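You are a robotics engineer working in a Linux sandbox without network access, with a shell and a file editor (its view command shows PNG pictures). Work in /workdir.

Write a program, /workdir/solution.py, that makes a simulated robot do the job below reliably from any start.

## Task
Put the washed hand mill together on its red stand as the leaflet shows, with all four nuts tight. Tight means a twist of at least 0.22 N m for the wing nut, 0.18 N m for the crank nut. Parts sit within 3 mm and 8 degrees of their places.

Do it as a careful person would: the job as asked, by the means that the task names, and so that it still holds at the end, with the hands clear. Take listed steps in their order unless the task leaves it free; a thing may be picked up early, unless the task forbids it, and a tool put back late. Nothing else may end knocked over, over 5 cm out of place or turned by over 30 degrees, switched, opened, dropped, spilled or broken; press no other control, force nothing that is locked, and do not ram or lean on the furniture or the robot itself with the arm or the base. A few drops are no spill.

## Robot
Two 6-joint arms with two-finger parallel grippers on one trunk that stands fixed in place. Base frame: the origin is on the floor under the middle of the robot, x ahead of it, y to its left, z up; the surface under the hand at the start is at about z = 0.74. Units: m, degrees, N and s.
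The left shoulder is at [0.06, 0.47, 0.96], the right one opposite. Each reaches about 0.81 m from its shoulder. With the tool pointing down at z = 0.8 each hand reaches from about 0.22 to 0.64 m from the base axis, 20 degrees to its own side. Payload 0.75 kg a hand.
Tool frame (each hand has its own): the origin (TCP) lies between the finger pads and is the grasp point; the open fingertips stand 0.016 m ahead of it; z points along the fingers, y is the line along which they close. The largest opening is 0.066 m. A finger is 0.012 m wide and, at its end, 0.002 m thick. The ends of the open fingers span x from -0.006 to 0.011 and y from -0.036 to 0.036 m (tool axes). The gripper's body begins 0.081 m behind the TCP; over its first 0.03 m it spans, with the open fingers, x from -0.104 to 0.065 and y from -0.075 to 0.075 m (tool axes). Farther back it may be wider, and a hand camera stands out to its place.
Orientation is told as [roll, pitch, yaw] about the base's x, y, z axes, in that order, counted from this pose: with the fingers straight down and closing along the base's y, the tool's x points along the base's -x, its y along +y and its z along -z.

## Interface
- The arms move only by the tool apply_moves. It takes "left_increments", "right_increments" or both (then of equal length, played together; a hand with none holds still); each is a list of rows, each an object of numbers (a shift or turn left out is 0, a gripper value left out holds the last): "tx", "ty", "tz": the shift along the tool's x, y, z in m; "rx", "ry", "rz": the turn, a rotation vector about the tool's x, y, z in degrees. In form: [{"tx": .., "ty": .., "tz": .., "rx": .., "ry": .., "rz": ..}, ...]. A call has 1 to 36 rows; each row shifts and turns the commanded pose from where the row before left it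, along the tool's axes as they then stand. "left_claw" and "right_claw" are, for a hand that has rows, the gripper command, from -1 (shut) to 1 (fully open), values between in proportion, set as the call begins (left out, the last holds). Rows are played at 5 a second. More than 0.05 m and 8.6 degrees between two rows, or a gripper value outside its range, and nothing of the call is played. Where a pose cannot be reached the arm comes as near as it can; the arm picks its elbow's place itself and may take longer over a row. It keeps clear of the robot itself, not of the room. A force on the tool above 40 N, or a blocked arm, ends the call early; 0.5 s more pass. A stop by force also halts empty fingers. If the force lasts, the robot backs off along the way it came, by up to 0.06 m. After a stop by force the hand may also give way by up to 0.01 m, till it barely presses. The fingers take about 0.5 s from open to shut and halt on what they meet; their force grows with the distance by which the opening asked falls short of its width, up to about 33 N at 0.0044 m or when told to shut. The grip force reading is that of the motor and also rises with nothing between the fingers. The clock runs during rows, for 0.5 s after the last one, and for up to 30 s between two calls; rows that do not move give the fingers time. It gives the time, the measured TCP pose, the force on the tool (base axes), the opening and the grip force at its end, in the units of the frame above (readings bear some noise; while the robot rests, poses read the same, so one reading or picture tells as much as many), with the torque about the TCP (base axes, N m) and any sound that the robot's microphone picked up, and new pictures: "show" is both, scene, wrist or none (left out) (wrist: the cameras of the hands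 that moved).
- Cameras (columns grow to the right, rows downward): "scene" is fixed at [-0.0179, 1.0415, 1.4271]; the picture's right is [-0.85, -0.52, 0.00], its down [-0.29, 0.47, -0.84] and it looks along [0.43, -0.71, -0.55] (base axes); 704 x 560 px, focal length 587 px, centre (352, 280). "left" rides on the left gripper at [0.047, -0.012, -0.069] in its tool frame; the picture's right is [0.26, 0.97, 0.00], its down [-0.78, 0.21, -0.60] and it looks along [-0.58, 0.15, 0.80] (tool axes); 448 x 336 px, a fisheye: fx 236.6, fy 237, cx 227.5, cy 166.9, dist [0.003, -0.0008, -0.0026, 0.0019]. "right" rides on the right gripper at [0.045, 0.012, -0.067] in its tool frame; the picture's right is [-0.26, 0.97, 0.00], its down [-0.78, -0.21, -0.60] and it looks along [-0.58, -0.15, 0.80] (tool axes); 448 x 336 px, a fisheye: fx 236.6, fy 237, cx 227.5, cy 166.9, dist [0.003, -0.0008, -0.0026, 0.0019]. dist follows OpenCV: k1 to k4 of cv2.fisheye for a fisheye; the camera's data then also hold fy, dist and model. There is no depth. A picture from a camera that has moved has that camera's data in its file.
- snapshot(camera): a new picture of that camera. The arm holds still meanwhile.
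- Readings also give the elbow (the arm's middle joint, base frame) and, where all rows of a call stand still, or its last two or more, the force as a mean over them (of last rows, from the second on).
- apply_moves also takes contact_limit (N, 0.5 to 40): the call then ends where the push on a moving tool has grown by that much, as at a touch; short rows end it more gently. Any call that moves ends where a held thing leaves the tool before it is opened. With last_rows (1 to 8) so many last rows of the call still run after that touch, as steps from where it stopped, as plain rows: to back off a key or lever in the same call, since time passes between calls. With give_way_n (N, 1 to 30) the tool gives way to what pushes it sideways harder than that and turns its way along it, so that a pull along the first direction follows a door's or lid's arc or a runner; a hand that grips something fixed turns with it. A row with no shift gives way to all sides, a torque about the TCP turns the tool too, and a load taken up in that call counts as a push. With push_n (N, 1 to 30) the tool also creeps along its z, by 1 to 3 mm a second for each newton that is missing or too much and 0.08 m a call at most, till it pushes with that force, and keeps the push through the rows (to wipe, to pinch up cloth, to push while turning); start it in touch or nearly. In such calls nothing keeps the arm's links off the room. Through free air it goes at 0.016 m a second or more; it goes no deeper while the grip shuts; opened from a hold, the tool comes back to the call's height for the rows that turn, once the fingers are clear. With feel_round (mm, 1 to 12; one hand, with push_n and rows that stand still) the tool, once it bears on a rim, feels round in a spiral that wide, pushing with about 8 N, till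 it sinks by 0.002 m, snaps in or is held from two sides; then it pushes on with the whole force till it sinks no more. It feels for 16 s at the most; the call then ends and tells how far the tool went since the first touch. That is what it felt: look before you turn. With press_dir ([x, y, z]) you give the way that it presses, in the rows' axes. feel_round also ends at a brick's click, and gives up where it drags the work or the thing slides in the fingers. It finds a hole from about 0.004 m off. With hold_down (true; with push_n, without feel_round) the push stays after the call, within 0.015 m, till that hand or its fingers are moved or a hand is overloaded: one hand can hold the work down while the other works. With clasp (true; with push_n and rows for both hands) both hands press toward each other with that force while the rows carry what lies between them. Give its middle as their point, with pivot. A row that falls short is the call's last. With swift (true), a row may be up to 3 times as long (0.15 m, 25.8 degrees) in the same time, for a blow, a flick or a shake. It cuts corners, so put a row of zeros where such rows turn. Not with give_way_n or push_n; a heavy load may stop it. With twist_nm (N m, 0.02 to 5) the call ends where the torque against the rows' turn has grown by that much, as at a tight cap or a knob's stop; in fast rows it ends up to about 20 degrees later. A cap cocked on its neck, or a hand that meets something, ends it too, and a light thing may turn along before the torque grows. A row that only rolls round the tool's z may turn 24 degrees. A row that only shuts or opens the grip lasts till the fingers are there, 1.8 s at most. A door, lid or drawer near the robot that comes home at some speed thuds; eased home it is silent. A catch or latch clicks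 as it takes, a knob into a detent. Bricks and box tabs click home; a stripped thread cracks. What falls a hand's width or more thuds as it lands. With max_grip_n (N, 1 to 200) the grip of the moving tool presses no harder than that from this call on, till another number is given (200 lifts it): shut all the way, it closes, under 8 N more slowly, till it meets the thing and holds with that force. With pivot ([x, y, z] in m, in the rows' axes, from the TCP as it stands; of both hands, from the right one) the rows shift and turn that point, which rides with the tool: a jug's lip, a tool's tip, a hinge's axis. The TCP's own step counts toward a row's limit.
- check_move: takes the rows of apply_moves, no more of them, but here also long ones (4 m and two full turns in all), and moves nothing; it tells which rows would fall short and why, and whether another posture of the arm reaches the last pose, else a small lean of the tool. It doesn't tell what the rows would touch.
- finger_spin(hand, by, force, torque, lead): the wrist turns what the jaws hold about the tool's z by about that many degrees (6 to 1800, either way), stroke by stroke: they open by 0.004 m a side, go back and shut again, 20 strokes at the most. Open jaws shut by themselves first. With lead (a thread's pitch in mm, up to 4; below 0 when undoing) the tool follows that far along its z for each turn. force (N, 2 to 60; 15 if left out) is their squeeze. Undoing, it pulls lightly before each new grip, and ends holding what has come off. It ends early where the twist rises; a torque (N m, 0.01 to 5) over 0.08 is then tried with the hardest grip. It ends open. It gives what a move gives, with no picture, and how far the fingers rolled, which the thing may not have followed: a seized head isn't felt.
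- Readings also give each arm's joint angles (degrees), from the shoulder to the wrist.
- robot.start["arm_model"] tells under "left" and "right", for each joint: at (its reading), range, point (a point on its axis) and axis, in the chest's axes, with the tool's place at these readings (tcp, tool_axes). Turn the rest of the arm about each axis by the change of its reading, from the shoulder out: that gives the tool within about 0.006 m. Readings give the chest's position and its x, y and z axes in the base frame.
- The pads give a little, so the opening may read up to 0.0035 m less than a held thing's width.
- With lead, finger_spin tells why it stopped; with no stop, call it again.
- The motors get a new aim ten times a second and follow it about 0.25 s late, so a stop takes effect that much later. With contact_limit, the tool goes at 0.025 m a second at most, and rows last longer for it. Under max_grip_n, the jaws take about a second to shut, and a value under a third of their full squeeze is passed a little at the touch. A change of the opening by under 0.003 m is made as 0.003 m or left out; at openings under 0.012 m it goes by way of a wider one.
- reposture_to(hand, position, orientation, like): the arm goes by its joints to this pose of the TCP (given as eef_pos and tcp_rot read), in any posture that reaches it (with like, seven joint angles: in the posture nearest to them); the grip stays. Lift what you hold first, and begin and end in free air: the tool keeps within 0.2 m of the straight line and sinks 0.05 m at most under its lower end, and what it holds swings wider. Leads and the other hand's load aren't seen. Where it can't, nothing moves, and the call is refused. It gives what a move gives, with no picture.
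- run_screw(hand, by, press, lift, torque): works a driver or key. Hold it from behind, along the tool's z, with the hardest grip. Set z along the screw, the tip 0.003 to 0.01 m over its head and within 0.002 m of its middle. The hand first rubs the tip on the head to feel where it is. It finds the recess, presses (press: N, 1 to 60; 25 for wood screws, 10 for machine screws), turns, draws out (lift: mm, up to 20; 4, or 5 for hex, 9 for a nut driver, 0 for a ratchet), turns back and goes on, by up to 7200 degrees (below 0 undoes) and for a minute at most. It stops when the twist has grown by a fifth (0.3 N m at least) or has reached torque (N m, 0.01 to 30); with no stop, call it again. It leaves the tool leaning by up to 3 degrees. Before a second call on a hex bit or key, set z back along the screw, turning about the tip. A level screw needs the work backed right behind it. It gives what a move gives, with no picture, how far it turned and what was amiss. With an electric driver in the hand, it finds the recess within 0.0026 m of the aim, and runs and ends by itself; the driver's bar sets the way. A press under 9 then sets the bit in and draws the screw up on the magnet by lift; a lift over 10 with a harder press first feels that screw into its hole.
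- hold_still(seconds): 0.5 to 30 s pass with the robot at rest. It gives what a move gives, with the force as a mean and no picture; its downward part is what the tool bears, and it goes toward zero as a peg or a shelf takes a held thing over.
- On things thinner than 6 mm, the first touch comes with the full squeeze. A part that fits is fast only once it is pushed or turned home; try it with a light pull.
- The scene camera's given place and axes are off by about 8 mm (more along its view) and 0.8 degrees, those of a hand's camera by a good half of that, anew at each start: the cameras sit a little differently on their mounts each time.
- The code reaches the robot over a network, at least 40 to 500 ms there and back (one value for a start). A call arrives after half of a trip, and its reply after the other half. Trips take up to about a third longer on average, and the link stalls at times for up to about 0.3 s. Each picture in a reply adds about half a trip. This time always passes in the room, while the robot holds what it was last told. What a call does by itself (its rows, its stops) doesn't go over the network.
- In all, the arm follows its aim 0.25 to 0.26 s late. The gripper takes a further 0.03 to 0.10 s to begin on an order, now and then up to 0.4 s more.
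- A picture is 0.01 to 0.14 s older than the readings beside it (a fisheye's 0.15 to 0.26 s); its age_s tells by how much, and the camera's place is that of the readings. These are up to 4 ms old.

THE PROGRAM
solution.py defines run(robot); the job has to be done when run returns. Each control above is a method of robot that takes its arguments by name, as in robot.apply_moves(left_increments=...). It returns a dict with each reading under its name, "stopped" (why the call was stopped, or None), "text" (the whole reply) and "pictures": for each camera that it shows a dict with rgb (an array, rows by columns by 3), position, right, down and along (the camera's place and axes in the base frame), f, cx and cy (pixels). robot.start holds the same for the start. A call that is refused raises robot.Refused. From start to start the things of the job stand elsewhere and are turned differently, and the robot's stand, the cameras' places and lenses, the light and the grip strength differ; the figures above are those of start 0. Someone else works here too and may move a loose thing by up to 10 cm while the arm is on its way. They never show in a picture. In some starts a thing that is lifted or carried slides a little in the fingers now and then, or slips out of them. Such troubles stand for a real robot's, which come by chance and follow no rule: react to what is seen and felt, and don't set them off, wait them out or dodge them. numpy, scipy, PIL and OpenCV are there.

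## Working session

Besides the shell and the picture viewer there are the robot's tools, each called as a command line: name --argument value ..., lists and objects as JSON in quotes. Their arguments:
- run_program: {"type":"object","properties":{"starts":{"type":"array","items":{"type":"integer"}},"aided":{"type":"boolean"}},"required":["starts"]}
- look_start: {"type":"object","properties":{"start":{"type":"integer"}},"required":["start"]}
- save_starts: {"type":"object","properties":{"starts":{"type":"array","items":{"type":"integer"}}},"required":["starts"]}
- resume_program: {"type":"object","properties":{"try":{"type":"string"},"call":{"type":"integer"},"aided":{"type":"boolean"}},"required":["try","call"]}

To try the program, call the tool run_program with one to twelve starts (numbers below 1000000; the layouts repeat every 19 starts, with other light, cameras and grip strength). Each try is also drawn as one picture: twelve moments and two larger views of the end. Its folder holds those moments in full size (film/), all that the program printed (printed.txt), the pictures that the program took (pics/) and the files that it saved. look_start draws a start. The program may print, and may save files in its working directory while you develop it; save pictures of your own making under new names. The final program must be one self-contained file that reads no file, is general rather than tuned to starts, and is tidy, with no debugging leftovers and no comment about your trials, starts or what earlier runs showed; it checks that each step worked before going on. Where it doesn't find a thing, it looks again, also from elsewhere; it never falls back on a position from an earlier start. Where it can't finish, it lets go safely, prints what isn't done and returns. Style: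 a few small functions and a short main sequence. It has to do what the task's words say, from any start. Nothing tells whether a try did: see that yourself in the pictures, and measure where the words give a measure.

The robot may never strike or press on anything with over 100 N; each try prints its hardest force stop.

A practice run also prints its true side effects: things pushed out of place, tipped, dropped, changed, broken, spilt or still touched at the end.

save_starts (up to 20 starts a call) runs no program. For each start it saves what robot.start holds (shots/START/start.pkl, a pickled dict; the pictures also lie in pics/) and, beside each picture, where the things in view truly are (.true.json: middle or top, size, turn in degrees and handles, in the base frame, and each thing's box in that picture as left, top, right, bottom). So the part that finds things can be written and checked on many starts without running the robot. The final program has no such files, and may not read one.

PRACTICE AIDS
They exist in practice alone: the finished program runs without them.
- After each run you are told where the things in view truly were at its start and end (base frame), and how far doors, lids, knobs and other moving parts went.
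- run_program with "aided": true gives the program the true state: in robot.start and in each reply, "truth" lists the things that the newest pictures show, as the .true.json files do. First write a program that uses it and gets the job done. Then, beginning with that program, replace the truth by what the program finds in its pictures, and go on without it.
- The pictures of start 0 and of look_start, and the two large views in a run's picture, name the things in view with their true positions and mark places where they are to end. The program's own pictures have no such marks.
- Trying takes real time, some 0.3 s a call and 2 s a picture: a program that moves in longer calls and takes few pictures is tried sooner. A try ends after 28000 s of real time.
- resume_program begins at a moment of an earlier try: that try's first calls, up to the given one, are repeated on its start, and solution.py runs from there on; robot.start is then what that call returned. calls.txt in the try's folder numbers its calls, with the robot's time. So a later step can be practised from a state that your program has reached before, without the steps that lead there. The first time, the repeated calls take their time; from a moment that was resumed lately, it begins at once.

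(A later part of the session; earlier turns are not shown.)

```bash
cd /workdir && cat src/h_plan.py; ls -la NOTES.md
```

```text
# ---------------------------------------------------------------- planning

TRUNK_TOP = 0.97
BODY = Shape(box(-20, 20, 75, -100, -81), slab([(38, -74), (55, -61), (68, -79), (51, -96), (20, -96), (20, -84)], 24),
             box(-104, -20, 24, -145, -95), box(-35, 35, 40, -200, -100), step=11 * MM).skin
FINGER_TIP = SHAPES['finger'].skin[SHAPES['finger'].skin[:, 2] > -8 * MM]
FINGER_ROOT = SHAPES['finger'].skin[SHAPES['finger'].skin[:, 2] <= -8 * MM][::5]
FOREARM_SIDES = np.array([(0.036 * np.cos(a), 0.036 * np.sin(a), -z) for a in np.arange(10) * 36 * DEG
                          for z in np.arange(-0.02, 0.3, 0.02)])
Plan = namedtuple('Plan', 'cost arm grip hold gap goal', defaults=[np.inf] + 5 * [None])


def both(points, gap):
    """Points of one finger, on both fingers at this opening."""
    points = points + (0, gap / 2, 0)
    return np.vstack([points, points * (1, -1, 1)])


def hand_points(*gaps):
    return np.vstack([BODY[::2], *(both(np.vstack([FINGER_ROOT[::3], FINGER_TIP[::10]]), gap) for gap in gaps)])


def spots(poses, points):
    """Where the points lie at each of many poses."""
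    poses = poses.astype(np.float32)
    return points.astype(np.float32) @ poses[:, :3, :3].swapaxes(1, 2) + poses[:, None, :3, 3]


class Terrain:
    """The heights of what stands on the table, widened by several margins."""
    MARGINS = {0: 0.0, 1: 1.5 * MM, 2: 3.5 * MM, 4: 6.5 * MM, 7: 12 * MM, 11: 20 * MM}

    def __init__(self, things, keep_off):
        heights = np.maximum(height_map(things), keep_off)
        heights[(X < 0.155) & (abs(Y) < 0.2)] = TRUNK_TOP - TABLE
        heights = np.where(heights > 0, heights + TABLE, 0).astype(np.float32)
        self.layers = [(cv2.dilate(heights, disc(radius)), margin) for radius, margin in self.MARGINS.items()]

    def room(self, points):
        """For each set of points, its distance from the things, up to 25 mm."""
        over, room = np.ravel_multi_index(cells(points), CELLS), np.full(len(points), 25 * MM)
        for layer, margin in self.layers:
            room = np.minimum(room, np.maximum((points[..., 2] - layer.take(over)).min(1), margin))
        return room

    def arm_room(self, arm, q, points):
        """The same for the forearm and for points that ride with the tool, with the table counted in."""
        rooms = []
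        for some in np.array_split(q, len(q) // 200 + 1):
            tools = arm.tool(some)
            forearms = tools @ shift(z=-HAND) @ turn(-some[:, 5]) @ turn(-some[:, 4], 1)
            places = np.hstack([spots(tools, points), spots(forearms, FOREARM_SIDES)])
            rooms.append(np.minimum(self.room(places), places[..., 2].min(1) - TABLE))
        return np.concatenate(rooms)


def strain(q):
    """How awkward postures are: near a joint's limit, or stretched; infinite where they cannot be taken."""
    margin = np.minimum(q - LIMITS[0], LIMITS[1] - q) / DEG
    cost = (np.clip(1 - margin / (10, 10, 22, 25, 20, 25), 0, 1) ** 2).sum(-1) * 2 + (q[..., 5] / np.pi) ** 2 * 0.2
    return np.where(margin.min(-1) > 0.8, cost, np.inf)


def slant(tools):
    """The angle between the fingers and straight down."""
    return np.arccos(np.clip(-tools[..., 2, 2], -1, 1))


def route(arm, goal, terrain, points):
    """Postures that lead to the goal, high enough for the points that ride with the tool to clear everything."""
    def risk(a, b):
        ends = spots(arm.tool(np.linspace(a, b, 5)), points[::20])
        count = int(norm(np.diff(ends, axis=0), axis=2).max() * 4 / (12 * MM)) + 2
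        room = terrain.arm_room(arm, np.linspace(a, b, count), points)
        return (np.clip(1 - room / (20 * MM), 0, 1) ** 2).sum() + 100 * (room < 3 * MM).sum()

    def ways_up(q):
        tool, ways = arm.tool(q), [(0.0, q)]
        back = -unit((tool[:3, 3] - arm.shoulder[:3, 3]) * (1, 1, 0))
        for rise in np.arange(0.04, min(0.34, 1.15 - tool[2, 3]), 0.04):
            above = arm.joints(np.array([shift(*(rise * UP + b * back)) @ tool for b in np.arange(0, rise + 0.01, 0.02)]))
            ways += [(rise + risk(q, way), way) for way in above[reachable(above)][:1]]
        return ways

    best, pairs = (np.inf, []), itertools.product(ways_up(arm.q), ways_up(goal))
    for cost, a, b in sorted(((up + down, a, b) for (up, a), (down, b) in pairs), key=cheapest):
        if cost < best[0]:
            best = min(best, (cost + risk(a, b), [a, b, goal]), key=cheapest)
    if best[0] > 100:
        raise Blocked('there is no free way for the arm')
    return [q for q, last in zip(best[1], [arm.q, *best[1]]) if abs(q - last).max() > 1e-6]


class Grip:
    """A way to pinch a part, in millimetres and degrees in its own frame: at which height, how wide it is there, how
    far the fingertips reach past that point and from which sides. A wall is pinched at a `radius` and has a `slope`;
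    a knob stands `aside`. `middle` is the point across the fingers that meets the part."""

    def __init__(self, z, width, past=5, sides=range(0, 360, 5), radius=0, slope=0, aside=0, middle=2.5, squeeze=200):
        self.width, self.sides, self.squeeze = width * MM, np.radians(sides), squeeze
        self.origin, self.point = shift(aside * MM), shift(0, radius * MM, z * MM) @ turn(-slope * DEG, 0)
        self.pinch = shift(middle * MM, 0, TIP - past * MM)
        self.release = np.clip(self.width + 6 * MM, 14 * MM, OPENING)
        self.rolls = (0, np.pi) if radius or slope else (0,)

    def tools(self, limit, fine):
        """The tool's poses in the part's frame, tilted up to a limit. A tilted fingertip is drawn back a little."""
        tilts = np.arange(-limit, limit + 1, 2 if fine else 8) * DEG
        back = np.array([shift(z=-min(2.5 * abs(np.sin(2 * tilt)), 1.5) * MM) for tilt in tilts])
        sides = turn(self.sides if fine or len(self.sides) < 12 else self.sides[::3])[:, None]
        return np.concatenate([self.origin @ sides @ self.point @ turn(np.pi + tilts, 1) @ turn(roll)
                               @ inv(self.pinch) @ back for roll in self.rolls]).reshape(-1, 4, 4)


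# The first grip of each part serves to put it in its place, the others only to move it about on the table.
GRIPS = {
    'bush': [Grip(24.5, 34)],
    'shaft': [Grip(122, 16, 8, range(0, 360, 60))],
    'sweeper': [Grip(18, 32, 5, range(30, 390, 60)), Grip(21, 32, 2.5)],
    'round plate': [Grip(13.5, 31.2)],
    'auger': [Grip(31, 34, 8)],
    'guard': [Grip(34, 4, 6, range(135, 410, 5), 56)],
    'spacer': [Grip(18, 18, 8), Grip(21, 18, 3)],
    'eared plate': [Grip(13.5, 58)],
    'buffer': [Grip(5.5, 22, 4, squeeze=8)],
    'wing nut': [Grip(6.5, 16.8, 4.5, (0, 180), middle=0.7), Grip(18, 38.6, 5, (90, 270)), Grip(5.75, 11.5, 4, [0], slope=90)],
    'hopper': [Grip(62, 3, 7, radius=51.3, slope=21.6)],
    'crank': [Grip(7.5, 26, 5, [*range(-30, 45, 5), *range(150, 215, 5)]),
              Grip(37, 25, 6, [*range(45, 140, 5), *range(225, 320, 5)], aside=89.5)],
    'crank nut': [Grip(12.5, 31.4, middle=0.7), Grip(14.5, 31.4, 3)],
}
LIFT = 40 * MM


def reach_costs(arm, tools, rise):
    """How awkward it is to come straight down to these poses from so far above."""
    cost = np.maximum(strain(arm.joints(tools)), 0.5 * strain(arm.joints(shift(z=rise) @ tools)))
    return np.where(slant(tools) < 58 * DEG, cost + (slant(tools) / (35 * DEG)) ** 2, np.inf)


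def ease(arm, points):
    """How awkward it is for an arm to pinch something at these points."""
    tools = np.array([turn(arm.bearing(points.T)) @ turn(np.pi - tilt, 1) for tilt in np.arange(0, 57, 7) * DEG])
    tools[..., :3, 3] = points
    return reach_costs(arm, tools, LIFT).min(0)


def crowding(arm, tools, gap, terrain, tip_terrain):
    """How tight it is for the hand at these poses; infinite where it would strike something."""
    tips = spots(tools, both(FINGER_TIP, gap))
    tip_room = np.where(tips[..., 2].min(1) > TABLE - 0.5 * MM, tip_terrain.room(tips), 0)
    room = terrain.arm_room(arm, arm.joints(tools), np.vstack([BODY, both(FINGER_ROOT, gap)]))
    cost = np.clip(1 - tip_room / (6 * MM), 0, 1) ** 2 + 1.5 * np.clip(1 - room / (12 * MM), 0, 1) ** 2
    return np.where((tip_room > 0.5 * MM) & (room > 1.2 * MM), cost + 4 * (room < 2.5 * MM), np.inf)


def pickups(arms, thing, grips, others, keep_off):
    """The ways to take a thing: for each arm and grip a plan of arrays, without a goal."""
    terrains = Terrain([*others, thing], keep_off), Terrain(others, keep_off)
    for fine in (False, True):
        ways = []
        for arm, (rank, grip) in itertools.product(arms, enumerate(grips)):
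            holds = grip.tools(176 if lean(thing.pose) > 30 * DEG else 56, fine)
            askew = np.arcsin(np.clip(abs((thing.pose @ holds)[:, 2, 1]), 0, 1)) * (thing.name != 'hopper')
            costs = reach_costs(arm, thing.pose @ holds, LIFT) + np.where(askew < 30 * DEG, 3 * askew ** 2, np.inf)
            holds, costs = holds[np.isfinite(costs)], costs[np.isfinite(costs)] + 0.3 * rank
            if len(holds):
                gaps = np.minimum(grip.width + np.array([18, 12, 7]) * MM, OPENING)
                tight = np.array([crowding(arm, thing.pose @ holds, gap, *terrains) + 0.3 * k for k, gap in enumerate(gaps)])
                ways.append(Plan(costs + tight.min(0), arm, grip, holds, gaps[tight.argmin(0)]))
        if least_cost(ways) < 2.5:
            break
    return ways


def least_cost(ways):
    return min((way.cost.min() for way in ways), default=np.inf)


def best_plan(ways, goals, goal_costs, rise, terrain):
    """The cheapest pair of a way to take a thing and a goal to let it go at."""
    best = Plan()
    for costs, arm, grip, holds, gaps, _ in ways:
        some = np.argsort(costs)[:min(np.isfinite(costs).sum(), 200000 // len(goals))]
        bounds = [reach_costs(arm, goals @ holds[k], rise) + costs[k] + goal_costs for k in some]
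        bounds = np.ravel(bounds)
        order = np.argsort(bounds)[:np.isfinite(bounds).sum()]
        for batch in np.array_split(order, len(order) // 150 + 1)[:60]:
            if not len(batch) or bounds[batch[0]] > best.cost:
                break
            hold, goal = some[batch // len(goals)], batch % len(goals)
            total = bounds[batch] + crowding(arm, goals[goal] @ holds[hold], grip.release, terrain, terrain)
            k = total.argmin()
            best = min(best, Plan(total[k], arm, grip, holds[hold[k]], gaps[hold[k]], goals[goal[k]]), key=cheapest)
    return best
-rw-r--r-- 1 agent agent 5506 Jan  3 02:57 NOTES.md
```

```bash
cd /workdir && cat src/i_bench.py
```

```text
# ---------------------------------------------------------------- looking, taking and putting down

SEARCH_ORDER = ('hopper', 'eared plate', 'round plate', 'guard', 'crank', 'sweeper', 'crank nut', 'block', 'bush',
                'spacer', 'buffer', 'auger', 'wing nut')
COUNTS = {'spacer': 3, 'buffer': 3, 'wing nut': 3}
SLIPS = [spread(x, 0, z, 0, tilt, 0) for x, z in ((0, 0), (0, 3), (0, 6), (0, -3), (3, 0), (-3, 0)) for tilt in (0, 9, -9)]
IN_FINGERS = spread(0.5, 0.3, 0.3, 1, 2, 1)


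def posture(arm, bearing, reach, height, out=0, side=0, roll=0):
    """Joint angles for a hand held over the table; degrees count toward the arm's own side."""
    return unchain(turn(bearing * DEG * arm.outward) @ shift(reach, 0, height - arm.shoulder[2, 3])
                   @ turn(side * DEG * arm.outward, 0) @ turn(np.pi - out * DEG, 1) @ turn(roll * DEG * arm.outward))


def parking(arm):
    return posture(arm, 30, 0.3, 1.05)


def riding_points(arm, *gaps):
    """Points on the hand, at these openings or its present one, and on what it holds."""
    points = hand_points(*gaps or [arm.gap])
    if arm.load:
        skin = arm.load.shape.skin
        points = np.vstack([points, carry(inv(arm.hold), skin[::len(skin) // 700])])
    return points


class Bench:
    """The two arms and all that is known about the table. `mill` lists the stand and what is already on it,
    `keep_off` holds the heights of obstacles that have no model, and `ground` marks what is surely table."""

    def __init__(self, robot):
        self.arms = [Arm(robot, 'right'), Arm(robot, 'left')]
        self.things, self.mill, self.ground = [], [], None
        self.keep_off = np.zeros(CELLS, np.float32)

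    def others(self, *things):
        return [other for other in self.things if other not in things]

    def near(self, thing):
        return [other for other in self.others(thing)
                if norm(other.centre - thing.centre) < other.shape.radius + thing.shape.radius + 0.1]

    def terrain(self, *without):
        return Terrain(self.others(*without), self.keep_off)

    def above(self, arm, pose, least, points, room=4 * MM):
        """The lowest pose, at least so far straight over this one, that leaves room for the riding points."""
        poses = np.array([shift(z=rise) @ pose for rise in np.arange(0, 0.24, 3 * MM)])
        poses = poses[:max(np.cumprod(reachable(arm.joints(poses))).sum(), 1)]
        clear = self.terrain(arm.load).arm_room(arm, np.nan_to_num(arm.joints(poses)), points) > room
        clear[:int(least / (3 * MM))], clear[-1] = False, True
        return poses[clear.argmax()]

    def withdraw(self, arm, least):
        """Lifts a hand straight up until it is free to move on."""
        points = riding_points(arm) if arm.load else riding_points(arm, arm.gap, OPENING)
        arm.glide(self.above(arm, arm.tool(), least, points, 7 * MM), 6 * MM if arm.load else 10 * MM)

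    def move(self, arm, q, gap=None, **options):
        """Takes an arm, and what it holds, over everything to a posture. An empty hand sets its opening."""
        path = route(arm, q, self.terrain(arm.load), riding_points(arm, gap or arm.gap))
        arm.follow(path, 25 * MM if arm.load else 40 * MM, claw=gap and claw(gap), **{'rest': 2, **options})

    def travel(self, arm, pose, gap=None, **options):
        """The same to a pose of the tool, once the other arm is out of the way."""
        for other in self.arms:
            if other is not arm and abs(other.q - parking(other)).max() > 6 * DEG:
                self.move(other, parking(other))
        self.move(arm, arm.joints(pose), gap, **options)

    def view_from(self, arm, pose):
        self.travel(arm, pose, OPENING, rest=3, show='wrist')
        return View(arm)

    def peek(self, point, radius, count):
        """Takes pictures of a place from several sides."""
        arm = min(self.arms, key=lambda arm: norm(arm.shoulder[:3, 3] - point))
        poses = np.array([shift(*point) @ turn(side) @ turn(np.pi - tilt, 1) @ turn(roll - side) @ shift(-8 * MM, 0, -away)
                          for away in 50 * MM + np.array([1.2, 2, 3, 4.5]) * np.clip(radius, 20 * MM, 60 * MM)
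                          for side in arm.bearing(point) + np.arange(-90, 181, 45) * DEG
                          for tilt in np.array([4, 18, 32, 46, 58]) * DEG for roll in np.arange(0, 360, 45) * DEG])
        costs = strain(arm.joints(poses)) + slant(poses) ** 2 + 8 * norm(poses[:, :3, 3] - point, axis=1)
        poses, costs = poses[np.isfinite(costs)], costs[np.isfinite(costs)]
        if not len(poses):
            return []
        costs[self.terrain().arm_room(arm, arm.joints(poses), hand_points(0, OPENING / 2, OPENING)[::2]) < 15 * MM] = np.inf
        sights, views = unit((poses @ arm.mount)[:, :3, 3] - point), []
        for _ in range(count + 3):
            if len(views) == count or not np.isfinite(costs).any():
                break
            k = np.argmin(costs + 0.15 * abs(arm.joints(poses) - arm.q).max(1))
            with suppress(Blocked):
                views.append(self.view_from(arm, poses[k]))
            costs = costs + 4 * np.clip(1 - norm(sights - sights[k], axis=1) / 0.7, 0, 1)
        return views

    def survey(self):
        """Takes pictures of the whole table."""
        views = []
        for arm, bearings in zip(self.arms, ((8, -10, -27, -44, -61), (35, 12, -11, -34, -57))):
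            for stop in ([(a, 0.33, 0.97, -12, 0, 0) for a in bearings] + [(a, 0.53, 0.98, 12, 0, 155) for a in bearings[::-1]]
                         + [(a - 12, 0.42, 0.98, 8, 15, 80) for a in bearings[:3]]
                         + [(bearings[3], 0.5, 0.98, 20, 10, 60), (bearings[4] + 8, 0.5, 0.98, 20, -10, -60)]
                         + [(a + 8, 0.38, 1.02, 0, -18, -90) for a in bearings[3:0:-1]]):
                with suppress(Blocked):
                    views.append(self.view_from(arm, arm.tool(posture(arm, *stop))))
        return views

    def area(self):
        return (X > 0.22) & (X < 0.8) & (clearance(self.keep_off == 0) > 16 * MM)

    def explore(self):
        """Calibrates the arms, then finds the stand, the leaflet and the parts."""
        for _ in range(3):
            views = self.survey()
            calibrate(self.arms, views)
            search = Search(views, self.area())
            self.mill = [stand for _, stand in search.find('stand', 1, [])]
            if self.mill:
                break
        else:
            raise Missing('the stand is nowhere to be seen')
        self.things = list(self.mill)
        for name in SEARCH_ORDER:
            if name == 'crank':
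                self.keep_off = leaflet_heights(views, self.things)
                search.area = self.area()
            found = search.find(name, COUNTS.get(name, 1), self.things)
            if name == 'bush' and not (found and found[0][0] > SURE):
                found = search.find(name, 1, self.things, fallen=True)
            self.things += [thing for _, thing in found]
            self.things += [Thing('shaft', thing.pose @ shift(z=4 * MM)) for _, thing in found if name == 'block']
        self.ground = hull(height_map(self.things))

    def search(self, name, known, spot=None):
        """Finds a thing that is not among the known ones: round a spot if one is given, then all over the table."""
        if spot is not None:
            area = self.area() & (np.hypot(X - spot[0], Y - spot[1]) < 0.15)
            for merit, thing in Search(self.peek(np.r_[spot[:2], TABLE], 0.08, 4), area).find(name, 1, known, fallen=True):
                if merit > SURE - 0.1:
                    return thing
        for _ in range(2):
            for _, thing in Search(self.survey(), self.area()).find(name, 1, known, fallen=True):
                return thing
        raise Missing(f'the {name} is nowhere to be seen')

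    def loose(self, name):
        """A part of this name that is not yet on the mill."""
        if not any(thing.name == name for thing in self.others(*self.mill)):
            self.things.append(self.search(name, self.things))
        return next(thing for thing in self.others(*self.mill) if thing.name == name)

    def measure(self, thing):
        """Fixes the pose of a loose thing from close by, and tells whether it is there."""
        views, others, pose = self.peek(thing.centre, thing.shape.radius, 2), self.near(thing), thing.pose
        if thing.name in ('round plate', 'auger', 'shaft') and lean(thing.pose) < 10 * DEG:
            adjust(thing, views, spread(2, 2, 1, 0.1, 0.1, 5), others)
            best_turn(thing, views, others, range(0, 60, 12))
        if weigh(thing, views, others, height_map(others)) > LIKELY:
            return True
        thing.pose = pose
        return False

    def locate(self, thing):
        """Measures a loose thing, wherever it has got to."""
        if not self.measure(thing):
            thing.pose = self.search(thing.name, self.others(thing), thing.centre).pose
            if not self.measure(thing):
                raise Trouble(f'the {thing.name} cannot be made out')

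    def see_load(self, arm, leeway=IN_FINGERS):
        """Looks how the load lies in the fingers; where it fits badly, also as if it had slipped."""
        view, thing, trials = arm.look(), arm.load, []
        tool = arm.tool(view.q)
        pinch, others = tool @ arm.grip.pinch, self.near(thing)
        for slip in SLIPS:
            thing.pose = pinch @ motion(slip) @ inv(arm.grip.pinch) @ inv(arm.hold)
            move, support = fit([thing], [view], pinch, leeway * (0.3 if arm.grip is GRIPS['wing nut'][0] else 1), others)
            trials.append((0.07 * slip.any() - support, move @ thing.pose))
            if trials[0][0] < -0.5:
                break
        thing.pose = min(trials, key=cheapest)[1]
        arm.hold = inv(thing.pose) @ tool
        return view

    def see_mill(self, views, point, others, leeway=0.5):
        """Corrects the place of the whole mill, as it appears from where these pictures were taken."""
        move, _ = fit(self.mill, views, shift(*point), spread(leeway, leeway, leeway / 5, 0.003, 0.003, 0.05), others, 4)
        for thing in self.mill:
            thing.pose = move @ thing.pose
        return move

    def take(self, thing, plan):
        """Pinches a thing as planned, and lifts it."""
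        arm, grip, pose = plan.arm, plan.grip, thing.pose @ plan.hold
        tips, skin = carry(pose, TIP * UP), thing.skin
        rise = skin[norm((skin - tips)[:, :2], axis=1) < 35 * MM, 2].max() - tips[2]
        self.travel(arm, self.above(arm, pose, rise + 12 * MM, hand_points(plan.gap)), plan.gap)
        move, support = fit([thing], [arm.look()], shift(*thing.centre), spread(1, 1, 0.1, 0.1, 0.1, 1), self.near(thing))
        if support < 0.3:
            raise Trouble(f'the {thing.name} is not where it was')
        thing.pose = move @ thing.pose
        pose = thing.pose @ plan.hold
        arm.settle(shift(z=rise + 5 * MM) @ pose, 1.5 * MM, 3 * MM)
        arm.glide(shift(z=1.5 * MM) @ pose)
        arm.settle(pose, 1.4 * MM, 1.1 * MM)
        if not arm.shut(grip):
            raise Trouble(f'the fingers have missed the {thing.name}')
        centring = carry(inv(arm.tool()) @ pose, grip.pinch[:3, 3])[1] * arm.tool()[:3, 1] * (1, 1, 0)
        arm.load, arm.grip, arm.source = thing, grip, thing.pose
        arm.hold = inv(shift(*-centring) @ thing.pose) @ arm.tool()
        self.see_load(arm, spread(1, 0.5, 0.3, 1, 0.5, 3))
        self.withdraw(arm, 30 * MM)
        self.see_load(arm)

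    def let_go(self, arm, rest, rise):
        """Opens the hand, counts on the load to come to rest at a pose, and leaves it."""
        arm.open(arm.grip.release)
        arm.load.pose, arm.load = rest, None
        self.withdraw(arm, rise)

    def set_down(self, arm, goal, rest):
        """Carries the load to a goal, and lets it go there."""
        self.travel(arm, self.above(arm, goal @ arm.hold, 25 * MM, riding_points(arm)))
        self.see_load(arm, IN_FINGERS * (1, 1, 1, 1, 2, 1))
        arm.glide(shift(z=4 * MM) @ goal @ arm.hold)
        arm.glide(shift(z=-1.5 * MM) @ goal @ arm.hold, free=False)
        self.let_go(arm, rest, 30 * MM)

    def recover(self):
        """Frees the hands after a trouble. What they still hold goes back to where it came from."""
        for arm in self.arms:
            if arm.load and not arm.shut(arm.grip):
                arm.load.pose, arm.load = arm.tool() @ inv(arm.hold), None
            if abs(arm.q - parking(arm)).max() > 6 * DEG:
                if not arm.load:
                    arm.open(arm.gap + 12 * MM)
                with suppress(Trouble):
                    self.withdraw(arm, 20 * MM)
            if arm.load:
                self.set_down(arm, arm.source, arm.source)

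    @contextmanager
    def attempt(self):
        """Goes on after a trouble, with the hands free."""
        try:
            yield
        except Trouble as trouble:
            print(f'Starting over, as {trouble}.')
            self.recover()

    def park(self):
        for arm in self.arms:
            self.move(arm, parking(arm))
```

```bash
cd /workdir && cat src/j_mill.py
```

```text
# ---------------------------------------------------------------- the steps of the leaflet

ANY_TURN, SIXTHS = range(0, 360, 15), range(0, 360, 60)
CRANK_HEADING = -90 * DEG


class Step:
    """A part's place. Heights are those of its underside over the stand's, in millimetres: at its seat, at the
    narrow gates on its way down, clear of everything, and how far it may be left to slide down by itself.
    A nut also has the torque that it needs."""

    def __init__(self, name, seat, gates, clear, host='stand', turns=ANY_TURN, post=None, slide=0, torque=0):
        self.name, self.host, self.turns, self.post, self.slide, self.torque = name, host, turns, post, slide, torque
        self.seat, self.gates, self.clear = seat * MM, np.array(gates) * MM, clear * MM

    def axis(self, mill, height):
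        """The upright frame on the part's way down at this height."""
        stand, host = mill[0].pose, named(mill, self.host).pose
        point = carry(host, (stand[2, 3] + height - host[2, 3]) * UP)
        if self.post is not None:
            point = carry(stand @ turn(self.post * DEG), (POST * MM, 0, height))
        return shift(*point) @ turn(heading(host if self.host == 'shaft' else stand))

    def offset(self, mill, thing):
        """How far a thing is beside the axis, and over the seat."""
        miss = thing.pose[:3, 3] - self.axis(mill, self.seat)[:3, 3]
        return norm(miss[:2]), miss[2]

    def goals(self, mill):
        """The poses in which the part may be let go, and their costs."""
        seat, slides = self.axis(mill, self.seat), range(0, self.slide + 1, 4 if self.slide > 6 else 2)
        return (np.array([shift(z=slide * MM) @ seat @ turn(angle * DEG) for angle in self.turns for slide in slides]),
                np.array([slide / 15 for _ in self.turns for slide in slides]))


POSTS = (0, 120, 240)
STEPS = [
    Step('bush', 32, [50], 50, slide=6),
    Step('shaft', 34, [60], 60, 'bush', range(30, 390, 60)),
    Step('sweeper', 52, [186, 162], 186, 'shaft', SIXTHS, slide=48),
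    Step('round plate', 75, [197, 173], 197, 'shaft', SIXTHS, slide=32),
    Step('auger', 93, [197, 173], 197, 'shaft', SIXTHS, slide=8),
    Step('guard', 44, [], 197, turns=[0], slide=20),
    *(Step('spacer', 60, [114], 114, post=post, slide=8) for post in POSTS),
    Step('eared plate', 86, [114], 197, turns=POSTS, slide=16),
    *(Step('buffer', 93, [114], 114, post=post, slide=4) for post in POSTS),
    *(Step('wing nut', 102, [114], 114, post=post, torque=0.22) for post in POSTS),
    Step('hopper', 93, [105], 197, 'eared plate', slide=4),
    Step('crank', 173, [197, 185], 197, 'shaft', SIXTHS),
    Step('crank nut', 186.5, [197], 197, 'shaft', torque=0.18),
]


def named(things, name):
    return next(thing for thing in things if thing.name == name)


# ---------------------------------------------------------------- bringing parts within easy reach

EASY = 3.5


def ways_to_take(bench, thing, grips):
    return pickups(bench.arms, thing, grips, bench.others(thing), bench.keep_off)


def direct_plan(bench, step, thing):
    ways = ways_to_take(bench, thing, GRIPS[thing.name][:1])
    return best_plan(ways, *step.goals(bench.mill), step.clear - step.seat + 10 * MM, bench.terrain(thing))


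def stances(thing):
    """Poses over the origin in which to let go of a thing, each with the pose in which it then comes to rest:
    as it lies now, or a quarter turn nearer to upright, which may fall a little short."""
    for rest in resting_poses(thing.shape)[thing.name == 'shaft':]:
        righting = lean(thing.pose) - lean(rest)
        if -20 * DEG < righting < 120 * DEG:
            for tilt in np.array([0, 12, 24] if righting > 45 * DEG else [0]) * DEG:
                pose = shift(*rest[:3, 3]) @ turn(tilt, 0) @ shift(*-rest[:3, 3]) @ rest
                yield shift(z=TABLE - carry(pose, thing.shape.skin)[:, 2].min()) @ pose, rest, tilt


def stopovers(bench, step, thing, count=30):
    """Goals on free parts of the table from which a part is easy to take further: poses, rests and costs."""
    room = clearance(np.maximum(height_map(bench.things), bench.keep_off) == 0) - thing.shape.radius
    free = np.argwhere(((room > 8 * MM) & (clearance(bench.ground) > 25 * MM))[::10, ::10]) * 10
    points = np.c_[CORNER + free * CELL, np.full(len(free), TABLE + 20 * MM)]
    ends = np.array([thing.centre, carry(bench.mill[0].pose, (step.seat + 30 * MM) * UP)])
    there, onward = np.min([ease(arm, points) + np.minimum(ease(arm, ends), 9)[:, None] for arm in bench.arms], 0)
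    costs = onward + 2 * np.clip(1 - room[tuple(free.T)] / (60 * MM), 0, 1) ** 2
    some = np.argsort(there + costs)[:count]
    places = np.concatenate([shift(*points[k, :2]) @ turn(np.arange(0, 360, 30) * DEG) for k in some])
    halfway = places @ shift(z=TABLE + 10 * MM) @ turn(45 * DEG, 0) @ turn(np.pi, 1)
    righting = np.min([reach_costs(arm, halfway @ turn(roll * DEG), LIFT) for arm in bench.arms for roll in (90, -90)], 0)
    return map(np.concatenate, zip(*[
        (places @ pose, places @ rest,
         np.repeat(costs[some], 12) + (tilt / (17 * DEG)) ** 2 + (lean(rest) > 30 * DEG) * (4 + righting))
        for pose, rest, tilt in stances(thing)]))


def ferry_plan(bench, step, thing, look_ahead=True):
    """The best move to a stopover, with the cost of the way on from there counted in, and the rest there."""
    ways, terrain = ways_to_take(bench, thing, GRIPS[thing.name]), bench.terrain(thing)
    goals, rests, costs = stopovers(bench, step, thing)
    best, pose = (Plan(), None), thing.pose
    for _ in range(4):
        plan = best_plan(ways, goals, costs, LIFT, terrain)
        if plan.cost >= best[0].cost:
            break
        thing.pose = rest = rests[norm(goals - plan.goal, axis=(1, 2)).argmin()]
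        onward = min(direct_plan(bench, step, thing).cost, 20) if look_ahead and lean(rest) < 30 * DEG else 0
        thing.pose = pose
        if plan.cost + onward < best[0].cost:
            best = plan._replace(cost=plan.cost + onward), rest
        if onward < 2:
            break
        alike = np.exp(-norm(goals[:, :3, 3] - plan.goal[:3, 3], axis=1) / 0.05) * (1 + goals[:, :3, 0] @ plan.goal[:3, 0])
        costs = costs + 2 * alike
    return best


def ferry(bench, thing, plan, rest):
    bench.take(thing, plan)
    bench.set_down(plan.arm, plan.goal, rest)


def make_ready(bench, step, thing):
    """Moves a part about on the table, if need be, until it can be taken to its place; returns that plan."""
    for _ in range(5):
        bench.locate(thing)
        plan = direct_plan(bench, step, thing)
        detour, rest = ferry_plan(bench, step, thing) if plan.cost > EASY else (Plan(), None)
        if plan.cost < detour.cost + 1:
            return plan
        if not np.isfinite(detour.cost):
            break
        ferry(bench, thing, detour, rest)
    raise Trouble(f'the {thing.name} cannot be taken as it lies')


def hemmed_in_later(bench, steps):
    """The parts, with their steps, that are much easier to take now than once the mill has grown."""
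    mill, fixed = list(bench.mill), [thing for thing in bench.things if thing.name == 'block']
    for step, after in zip(steps, steps[1:] + [None]):
        if not after or after.name != step.name:
            for thing in [thing for thing in bench.others(*bench.mill) if thing.name == step.name != 'shaft']:
                later = least_cost(pickups(bench.arms, thing, GRIPS[step.name], mill + fixed, bench.keep_off))
                if later > EASY and least_cost(ways_to_take(bench, thing, GRIPS[step.name])) < later - 1:
                    yield step, thing
        mill.append(Thing(step.name, step.goals(mill)[0][0]))


def fetch_ahead(bench, steps):
    """Brings out the parts that the growing mill would hem in."""
    for step, thing in hemmed_in_later(bench, steps):
        for _ in range(3):
            with bench.attempt():
                bench.locate(thing)
                plan, rest = ferry_plan(bench, step, thing, look_ahead=False)
                if np.isfinite(plan.cost):
                    ferry(bench, thing, plan, rest)
                break


# ---------------------------------------------------------------- putting parts on

PECKS = [(0, 0)] * 3 + [(r * np.cos(2.4 * k), r * np.sin(2.4 * k)) for k, r in enumerate(np.linspace(0.5, 2.2, 15) * MM)]


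def look_down(bench, arm, step, height):
    """Corrects the poses of the load and of the mill under it from one picture."""
    view, host = bench.see_load(arm), named(bench.mill, step.host)
    bench.see_mill([view], step.axis(bench.mill, height)[:3, 3], [arm.load])
    if step.host != 'stand':
        move, _ = fit([host], [view], host.pose, spread(0.5, 0.5, 0.01, 0.01, 0.01, 1), bench.others(host), 4)
        host.pose = move @ host.pose


def enter(bench, arm, step, gate, angle):
    """Dips the load at a gate, each time after a fresh look and later a little to one side, until it sinks in."""
    def lower(depth, offset=(0, 0)):
        arm.glide(shift(*offset) @ step.axis(bench.mill, gate - depth) @ turn(angle) @ arm.hold, 2.5 * MM, free=depth < 0)
        return step.axis(bench.mill, gate)[2, 3] - (arm.tool() @ inv(arm.hold))[2, 3]

    enough = 2.2 * MM if step.torque else 3.5 * MM
    for offset in PECKS:
        lower(-5 * MM)
        look_down(bench, arm, step, gate)
        lower(-2.5 * MM, offset)
        depth = lower(4.5 * MM, offset)
        if depth > enough or depth > 1.2 * MM and lower(7 * MM) > enough:
            return
    raise Trouble(f'the {step.name} does not go into its place')


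def turning_range(arm, step, mill, angle):
    """The angles about its stud through which the hand can turn a held nut, in the order that tightens it."""
    angles = angle + np.arange(360, -361, -5) * DEG
    q = arm.joints(step.axis(mill, step.clear + 6 * MM) @ turn(angles) @ arm.hold)
    good = (strain(q) < 3) & (abs(np.diff(q[:, 5], append=9)) < 1)
    good[len(angles) // 2] = True
    bad = np.flatnonzero(np.r_[True, ~good[1:]])
    return angles[bad[bad < len(angles) // 2].max() + 1:bad[bad > len(angles) // 2].min()]


def put_on(bench, step, thing):
    """Takes a part to its place and lets it go there; a nut gets its first turn."""
    plan = make_ready(bench, step, thing)
    arm, mill = plan.arm, bench.mill
    angle, release = heading(plan.goal) - heading(step.axis(mill, 0)), plan.goal[2, 3] - mill[0].pose[2, 3]
    bench.take(thing, plan)
    angles = turning_range(arm, step, mill, angle) if step.torque else np.array([angle])
    bench.travel(arm, bench.above(arm, step.axis(mill, step.clear) @ turn(angles[0]) @ arm.hold, 12 * MM, riding_points(arm)))
    for gate in step.gates:
        enter(bench, arm, step, gate, angles[0])
    if step.torque:
        arm.follow(arm.joints(step.axis(mill, step.clear - 7 * MM) @ turn(angles) @ arm.hold), free=False)
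        bench.let_go(arm, step.axis(mill, step.clear - 4.5 * MM) @ turn(angles[-1]), 25 * MM)
    else:
        arm.glide(step.axis(mill, release) @ turn(angle) @ arm.hold, free=False)
        bench.let_go(arm, step.axis(mill, step.seat) @ turn(angle), max(step.clear - release, 20 * MM) + 10 * MM)


def is_seated(bench, step, thing):
    """Looks whether a part sits in its place. If it has stuck on its way down, its pose is set to where it is."""
    seat = step.axis(bench.mill, step.seat)
    thing.pose = seat = seat @ turn(heading(thing.pose) - heading(seat))
    views, others, trials = bench.peek(thing.centre, thing.shape.radius, 2), bench.near(thing), []
    seat = bench.see_mill(views, thing.centre, [thing], 1) @ seat
    for rise in np.arange(0, step.clear - step.seat + 4 * MM, 4 * MM):
        thing.pose = shift(z=rise) @ seat
        tilt = 2 if thing.name == 'crank' else 0.3
        trials.append((0.05 * (rise > 0) - adjust(thing, views, spread(1, 1, 1, tilt, tilt, 1), others, 4), thing.pose))
        if trials[0][0] < -0.55:
            break
    doubt, thing.pose = min(trials, key=cheapest)
    return doubt < -0.3 and step.offset(bench.mill, thing)[1] < 2.8 * MM


# ---------------------------------------------------------------- nuts

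PITCH, SPIN_GAP = 1.25 * MM, 48 * MM
WRENCH_GRIPS = {'wing nut': Grip(8, 16.8, 3.5), 'crank nut': Grip(12.5, 31.4)}


def wrench_pose(nut, slope):
    """The tool's pose on a nut, with the fingers along an axis of the given slope."""
    grip = WRENCH_GRIPS[nut.name]
    return (shift(*(nut.pose @ grip.point)[:3, 3]) @ slope @ turn(heading(nut.pose)) @ turn(np.pi, 1)
            @ shift(z=-grip.pinch[2, 3]))


def wrench_posture(bench, step, nut):
    """The arm, and the least slope, with which the hand can roll all round a nut on its stud."""
    terrain = Terrain([thing for thing in bench.others(nut) if thing.name != 'buffer'], bench.keep_off)
    slopes = [(turn(side) @ turn(tilt, 1) @ turn(-side), tilt) for tilt in np.arange(0, 27) * DEG
              for side in np.arange(0, 360 if tilt else 1, 8) * DEG]
    best, seated = (np.inf,), Thing(nut.name, step.axis(bench.mill, step.seat))
    for arm, (slope, tilt) in itertools.product(bench.arms, slopes):
        tool = wrench_pose(seated, slope)
        cost = strain(arm.joints(shift(z=14 * MM) @ tool) * (1 - ROLL)) + tilt / (6 * DEG)
        if cost < best[0]:
            sweep = arm.joints(tool) * (1 - ROLL) + np.arange(-165, 166, 10)[:, None] * DEG * ROLL
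            room = terrain.arm_room(arm, sweep, np.vstack([BODY, both(FINGER_ROOT, SPIN_GAP)])).min()
            best = min(best, (cost + 4 * max(1 - room / (4 * MM), 0) + 100 * (room < 1 * MM), arm, slope), key=cheapest)
    if best[0] > 100:
        raise Trouble(f'there is no room to turn the {nut.name}')
    return best[1:]


def wrench_joints(arm, nut, slope, start):
    """The posture on a nut with the last joint at `start`, or for a wing nut at the next angle that suits its wings."""
    q = arm.joints(wrench_pose(nut, slope))
    q[5] = start + ((q[5] - start) % np.pi if nut.name == 'wing nut' else 0)
    return q


def approach_nut(bench, arm, nut, slope, start):
    pose = arm.tool(wrench_joints(arm, nut, slope, start))
    bench.travel(arm, bench.above(arm, pose, 25 * MM, hand_points(SPIN_GAP)), SPIN_GAP)
    arm.glide(shift(z=3 * MM) @ pose)


def grasp_nut(bench, arm, nut, slope, start):
    """Rolls the open hand back, looks how far the nut has come, and shuts on it."""
    q = wrench_joints(arm, nut, slope, start)
    arm.roll(q[5] - arm.q[5], wait=2, claw=claw(SPIN_GAP))
    view, sway = arm.look(), 0.7 if nut.name == 'crank nut' else 0.02
    nut.pose = bench.see_mill([view], nut.centre, [nut]) @ nut.pose
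    if nut.name == 'wing nut':
        best_turn(nut, [view], bench.near(nut), (0, 15, 30))
    adjust(nut, [view], spread(sway, sway, 1.5, 0.01, 0.01, 8 * (nut.name == 'wing nut') + 0.01), bench.near(nut))
    arm.settle(arm.tool(wrench_joints(arm, nut, slope, q[5] - np.pi / 2 * (nut.name == 'wing nut'))), 1.2 * MM, 1.2 * MM)
    if not arm.shut(WRENCH_GRIPS[nut.name]):
        raise Trouble(f'the fingers have missed the {nut.name}')


def feel_tight(arm, end, torque):
    """Rolls on in small steps, up to an angle of the last joint, and tells whether the nut resists enough."""
    twists = [0.0] * 3
    for _ in range(30):
        if arm.q[5] > end - 3 * DEG:
            break
        arm.roll(min(end - arm.q[5], max(torque + 0.25 - twists[-1], 0.15) * 28 * DEG))
        twists.append(arm.twist())
        if twists[-1] > torque + 0.18 or min(twists[-3:]) > torque + 0.06:
            return True
    return False


def tighten(bench, step, nut):
    """Runs a nut down its thread in long strokes, and tightens it in careful ones. The shaft would turn along with
    the crank nut, so the hand brakes it by leaning it against its bush: gently in the long strokes, firmly in the
    careful ones, which are so short that the push stays on the flat of a finger."""
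    arm, slope = wrench_posture(bench, step, nut)
    free_shaft, limit, firm = step.host == 'shaft', np.inf, 9
    inward = -unit((nut.centre - arm.shoulder[:3, 3]) * (1, 1, 0)) * free_shaft
    approach_nut(bench, arm, nut, slope, -160 * DEG)
    for _ in range(30):
        careful = min(step.offset(bench.mill, nut)[1], limit) < 1.2 * MM
        grasp_nut(bench, arm, nut, slope, -125 * DEG if careful and free_shaft else -160 * DEG)
        start, height = arm.q[5], min(step.offset(bench.mill, nut)[1], limit)
        end = min(start + (70 if careful and free_shaft else 320 if free_shaft else 180) * DEG, 165 * DEG)
        if careful:
            firm = min(firm + 0.7, 15)
            with arm.pressing(firm * inward - 2 * UP):
                tight = feel_tight(arm, end, step.torque)
        else:
            tight, limit = False, 0
            with suppress(Trouble), arm.pressing(4.5 * inward - 3 * UP):
                arm.roll(np.clip((height - 0.8 * MM) / PITCH * 2 * np.pi, 20 * DEG, end - start), pace=14 * DEG, twist_nm=0.2)
                limit = height - 0.5 * PITCH * (arm.q[5] - start) / (2 * np.pi)
        nut.pose = nut.pose @ shift(z=-PITCH * (arm.q[5] - start) / (2 * np.pi)) @ turn(start - arm.q[5])
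        if tight:
            arm.open(SPIN_GAP)
            bench.withdraw(arm, 30 * MM)
            if step.offset(bench.mill, nut)[1] > 2.8 * MM:
                raise Trouble(f'the {nut.name} jams above its seat')
            return
    raise Trouble(f'the {nut.name} does not get tight')


def point_crank(bench, step):
    """Turns the shaft by its tight nut: first to settle it in the middle, then until the crank points as shown."""
    crank, nut, angle = named(bench.mill, 'crank'), named(bench.mill, 'crank nut'), 300 * DEG
    bench.mill.remove(nut)
    arm, slope = wrench_posture(bench, step, nut)
    for _ in range(4):
        approach_nut(bench, arm, nut, slope, -angle / 2)
        grasp_nut(bench, arm, nut, slope, -angle / 2)
        centring = shift(*(bench.mill[0].pose - nut.pose)[:2, 3])
        arm.glide(centring @ arm.tool(), free=False)
        arm.roll(angle, pace=14 * DEG, twist_nm=0.2)
        nut.pose = centring @ nut.pose
        arm.open(SPIN_GAP)
        bench.withdraw(arm, 30 * MM)
        crank.pose = step.axis(bench.mill, crank.pose[2, 3] - bench.mill[0].pose[2, 3])
        best_turn(crank, bench.peek(nut.centre, 0.06, 2), bench.near(crank), range(0, 360, 4))
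        angle = wrap(heading(crank.pose) - heading(bench.mill[0].pose) - CRANK_HEADING)
        if abs(angle) < 4 * DEG:
            return
    raise Trouble('the crank does not point as the leaflet shows')


# ---------------------------------------------------------------- the job

def install(bench, step):
    """Gets one part into its place, starting over where something goes wrong."""
    thing = bench.loose(step.name)
    if step.name == 'crank nut':
        knob_ring = abs(np.hypot(X - bench.mill[0].pose[0, 3], Y - bench.mill[0].pose[1, 3]) - 89.5 * MM) < 14 * MM
        bench.keep_off[knob_ring] = 234 * MM
    for _ in range(6):
        with bench.attempt():
            if not step.torque or step.offset(bench.mill, thing)[0] > 5 * MM:
                put_on(bench, step, thing)
            if step.torque:
                tighten(bench, step, thing)
                return bench.mill.append(thing)
        with bench.attempt():
            if not step.torque and step.offset(bench.mill, thing)[0] < 5 * MM and is_seated(bench, step, thing):
                return bench.mill.append(thing)
    raise Trouble(f'the {step.name} could not be put in its place')


def run(robot):
    bench, steps = Bench(robot), list(STEPS)
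    try:
        bench.park()
        bench.explore()
        while steps:
            if steps[0].name in ('bush', 'sweeper'):
                fetch_ahead(bench, steps)
            install(bench, steps[0])
            steps.pop(0)
        point_crank(bench, STEPS[-1])
        print('The mill is put together and its four nuts are tight.')
    except (Trouble, Missing, robot.Refused) as trouble:
        print(f'Stopped, as {trouble}. Not in place:', ', '.join(step.name for step in steps) or 'nothing')
    with suppress(Trouble, robot.Refused):
        bench.recover()
    with suppress(Trouble, robot.Refused):
        bench.park()
```

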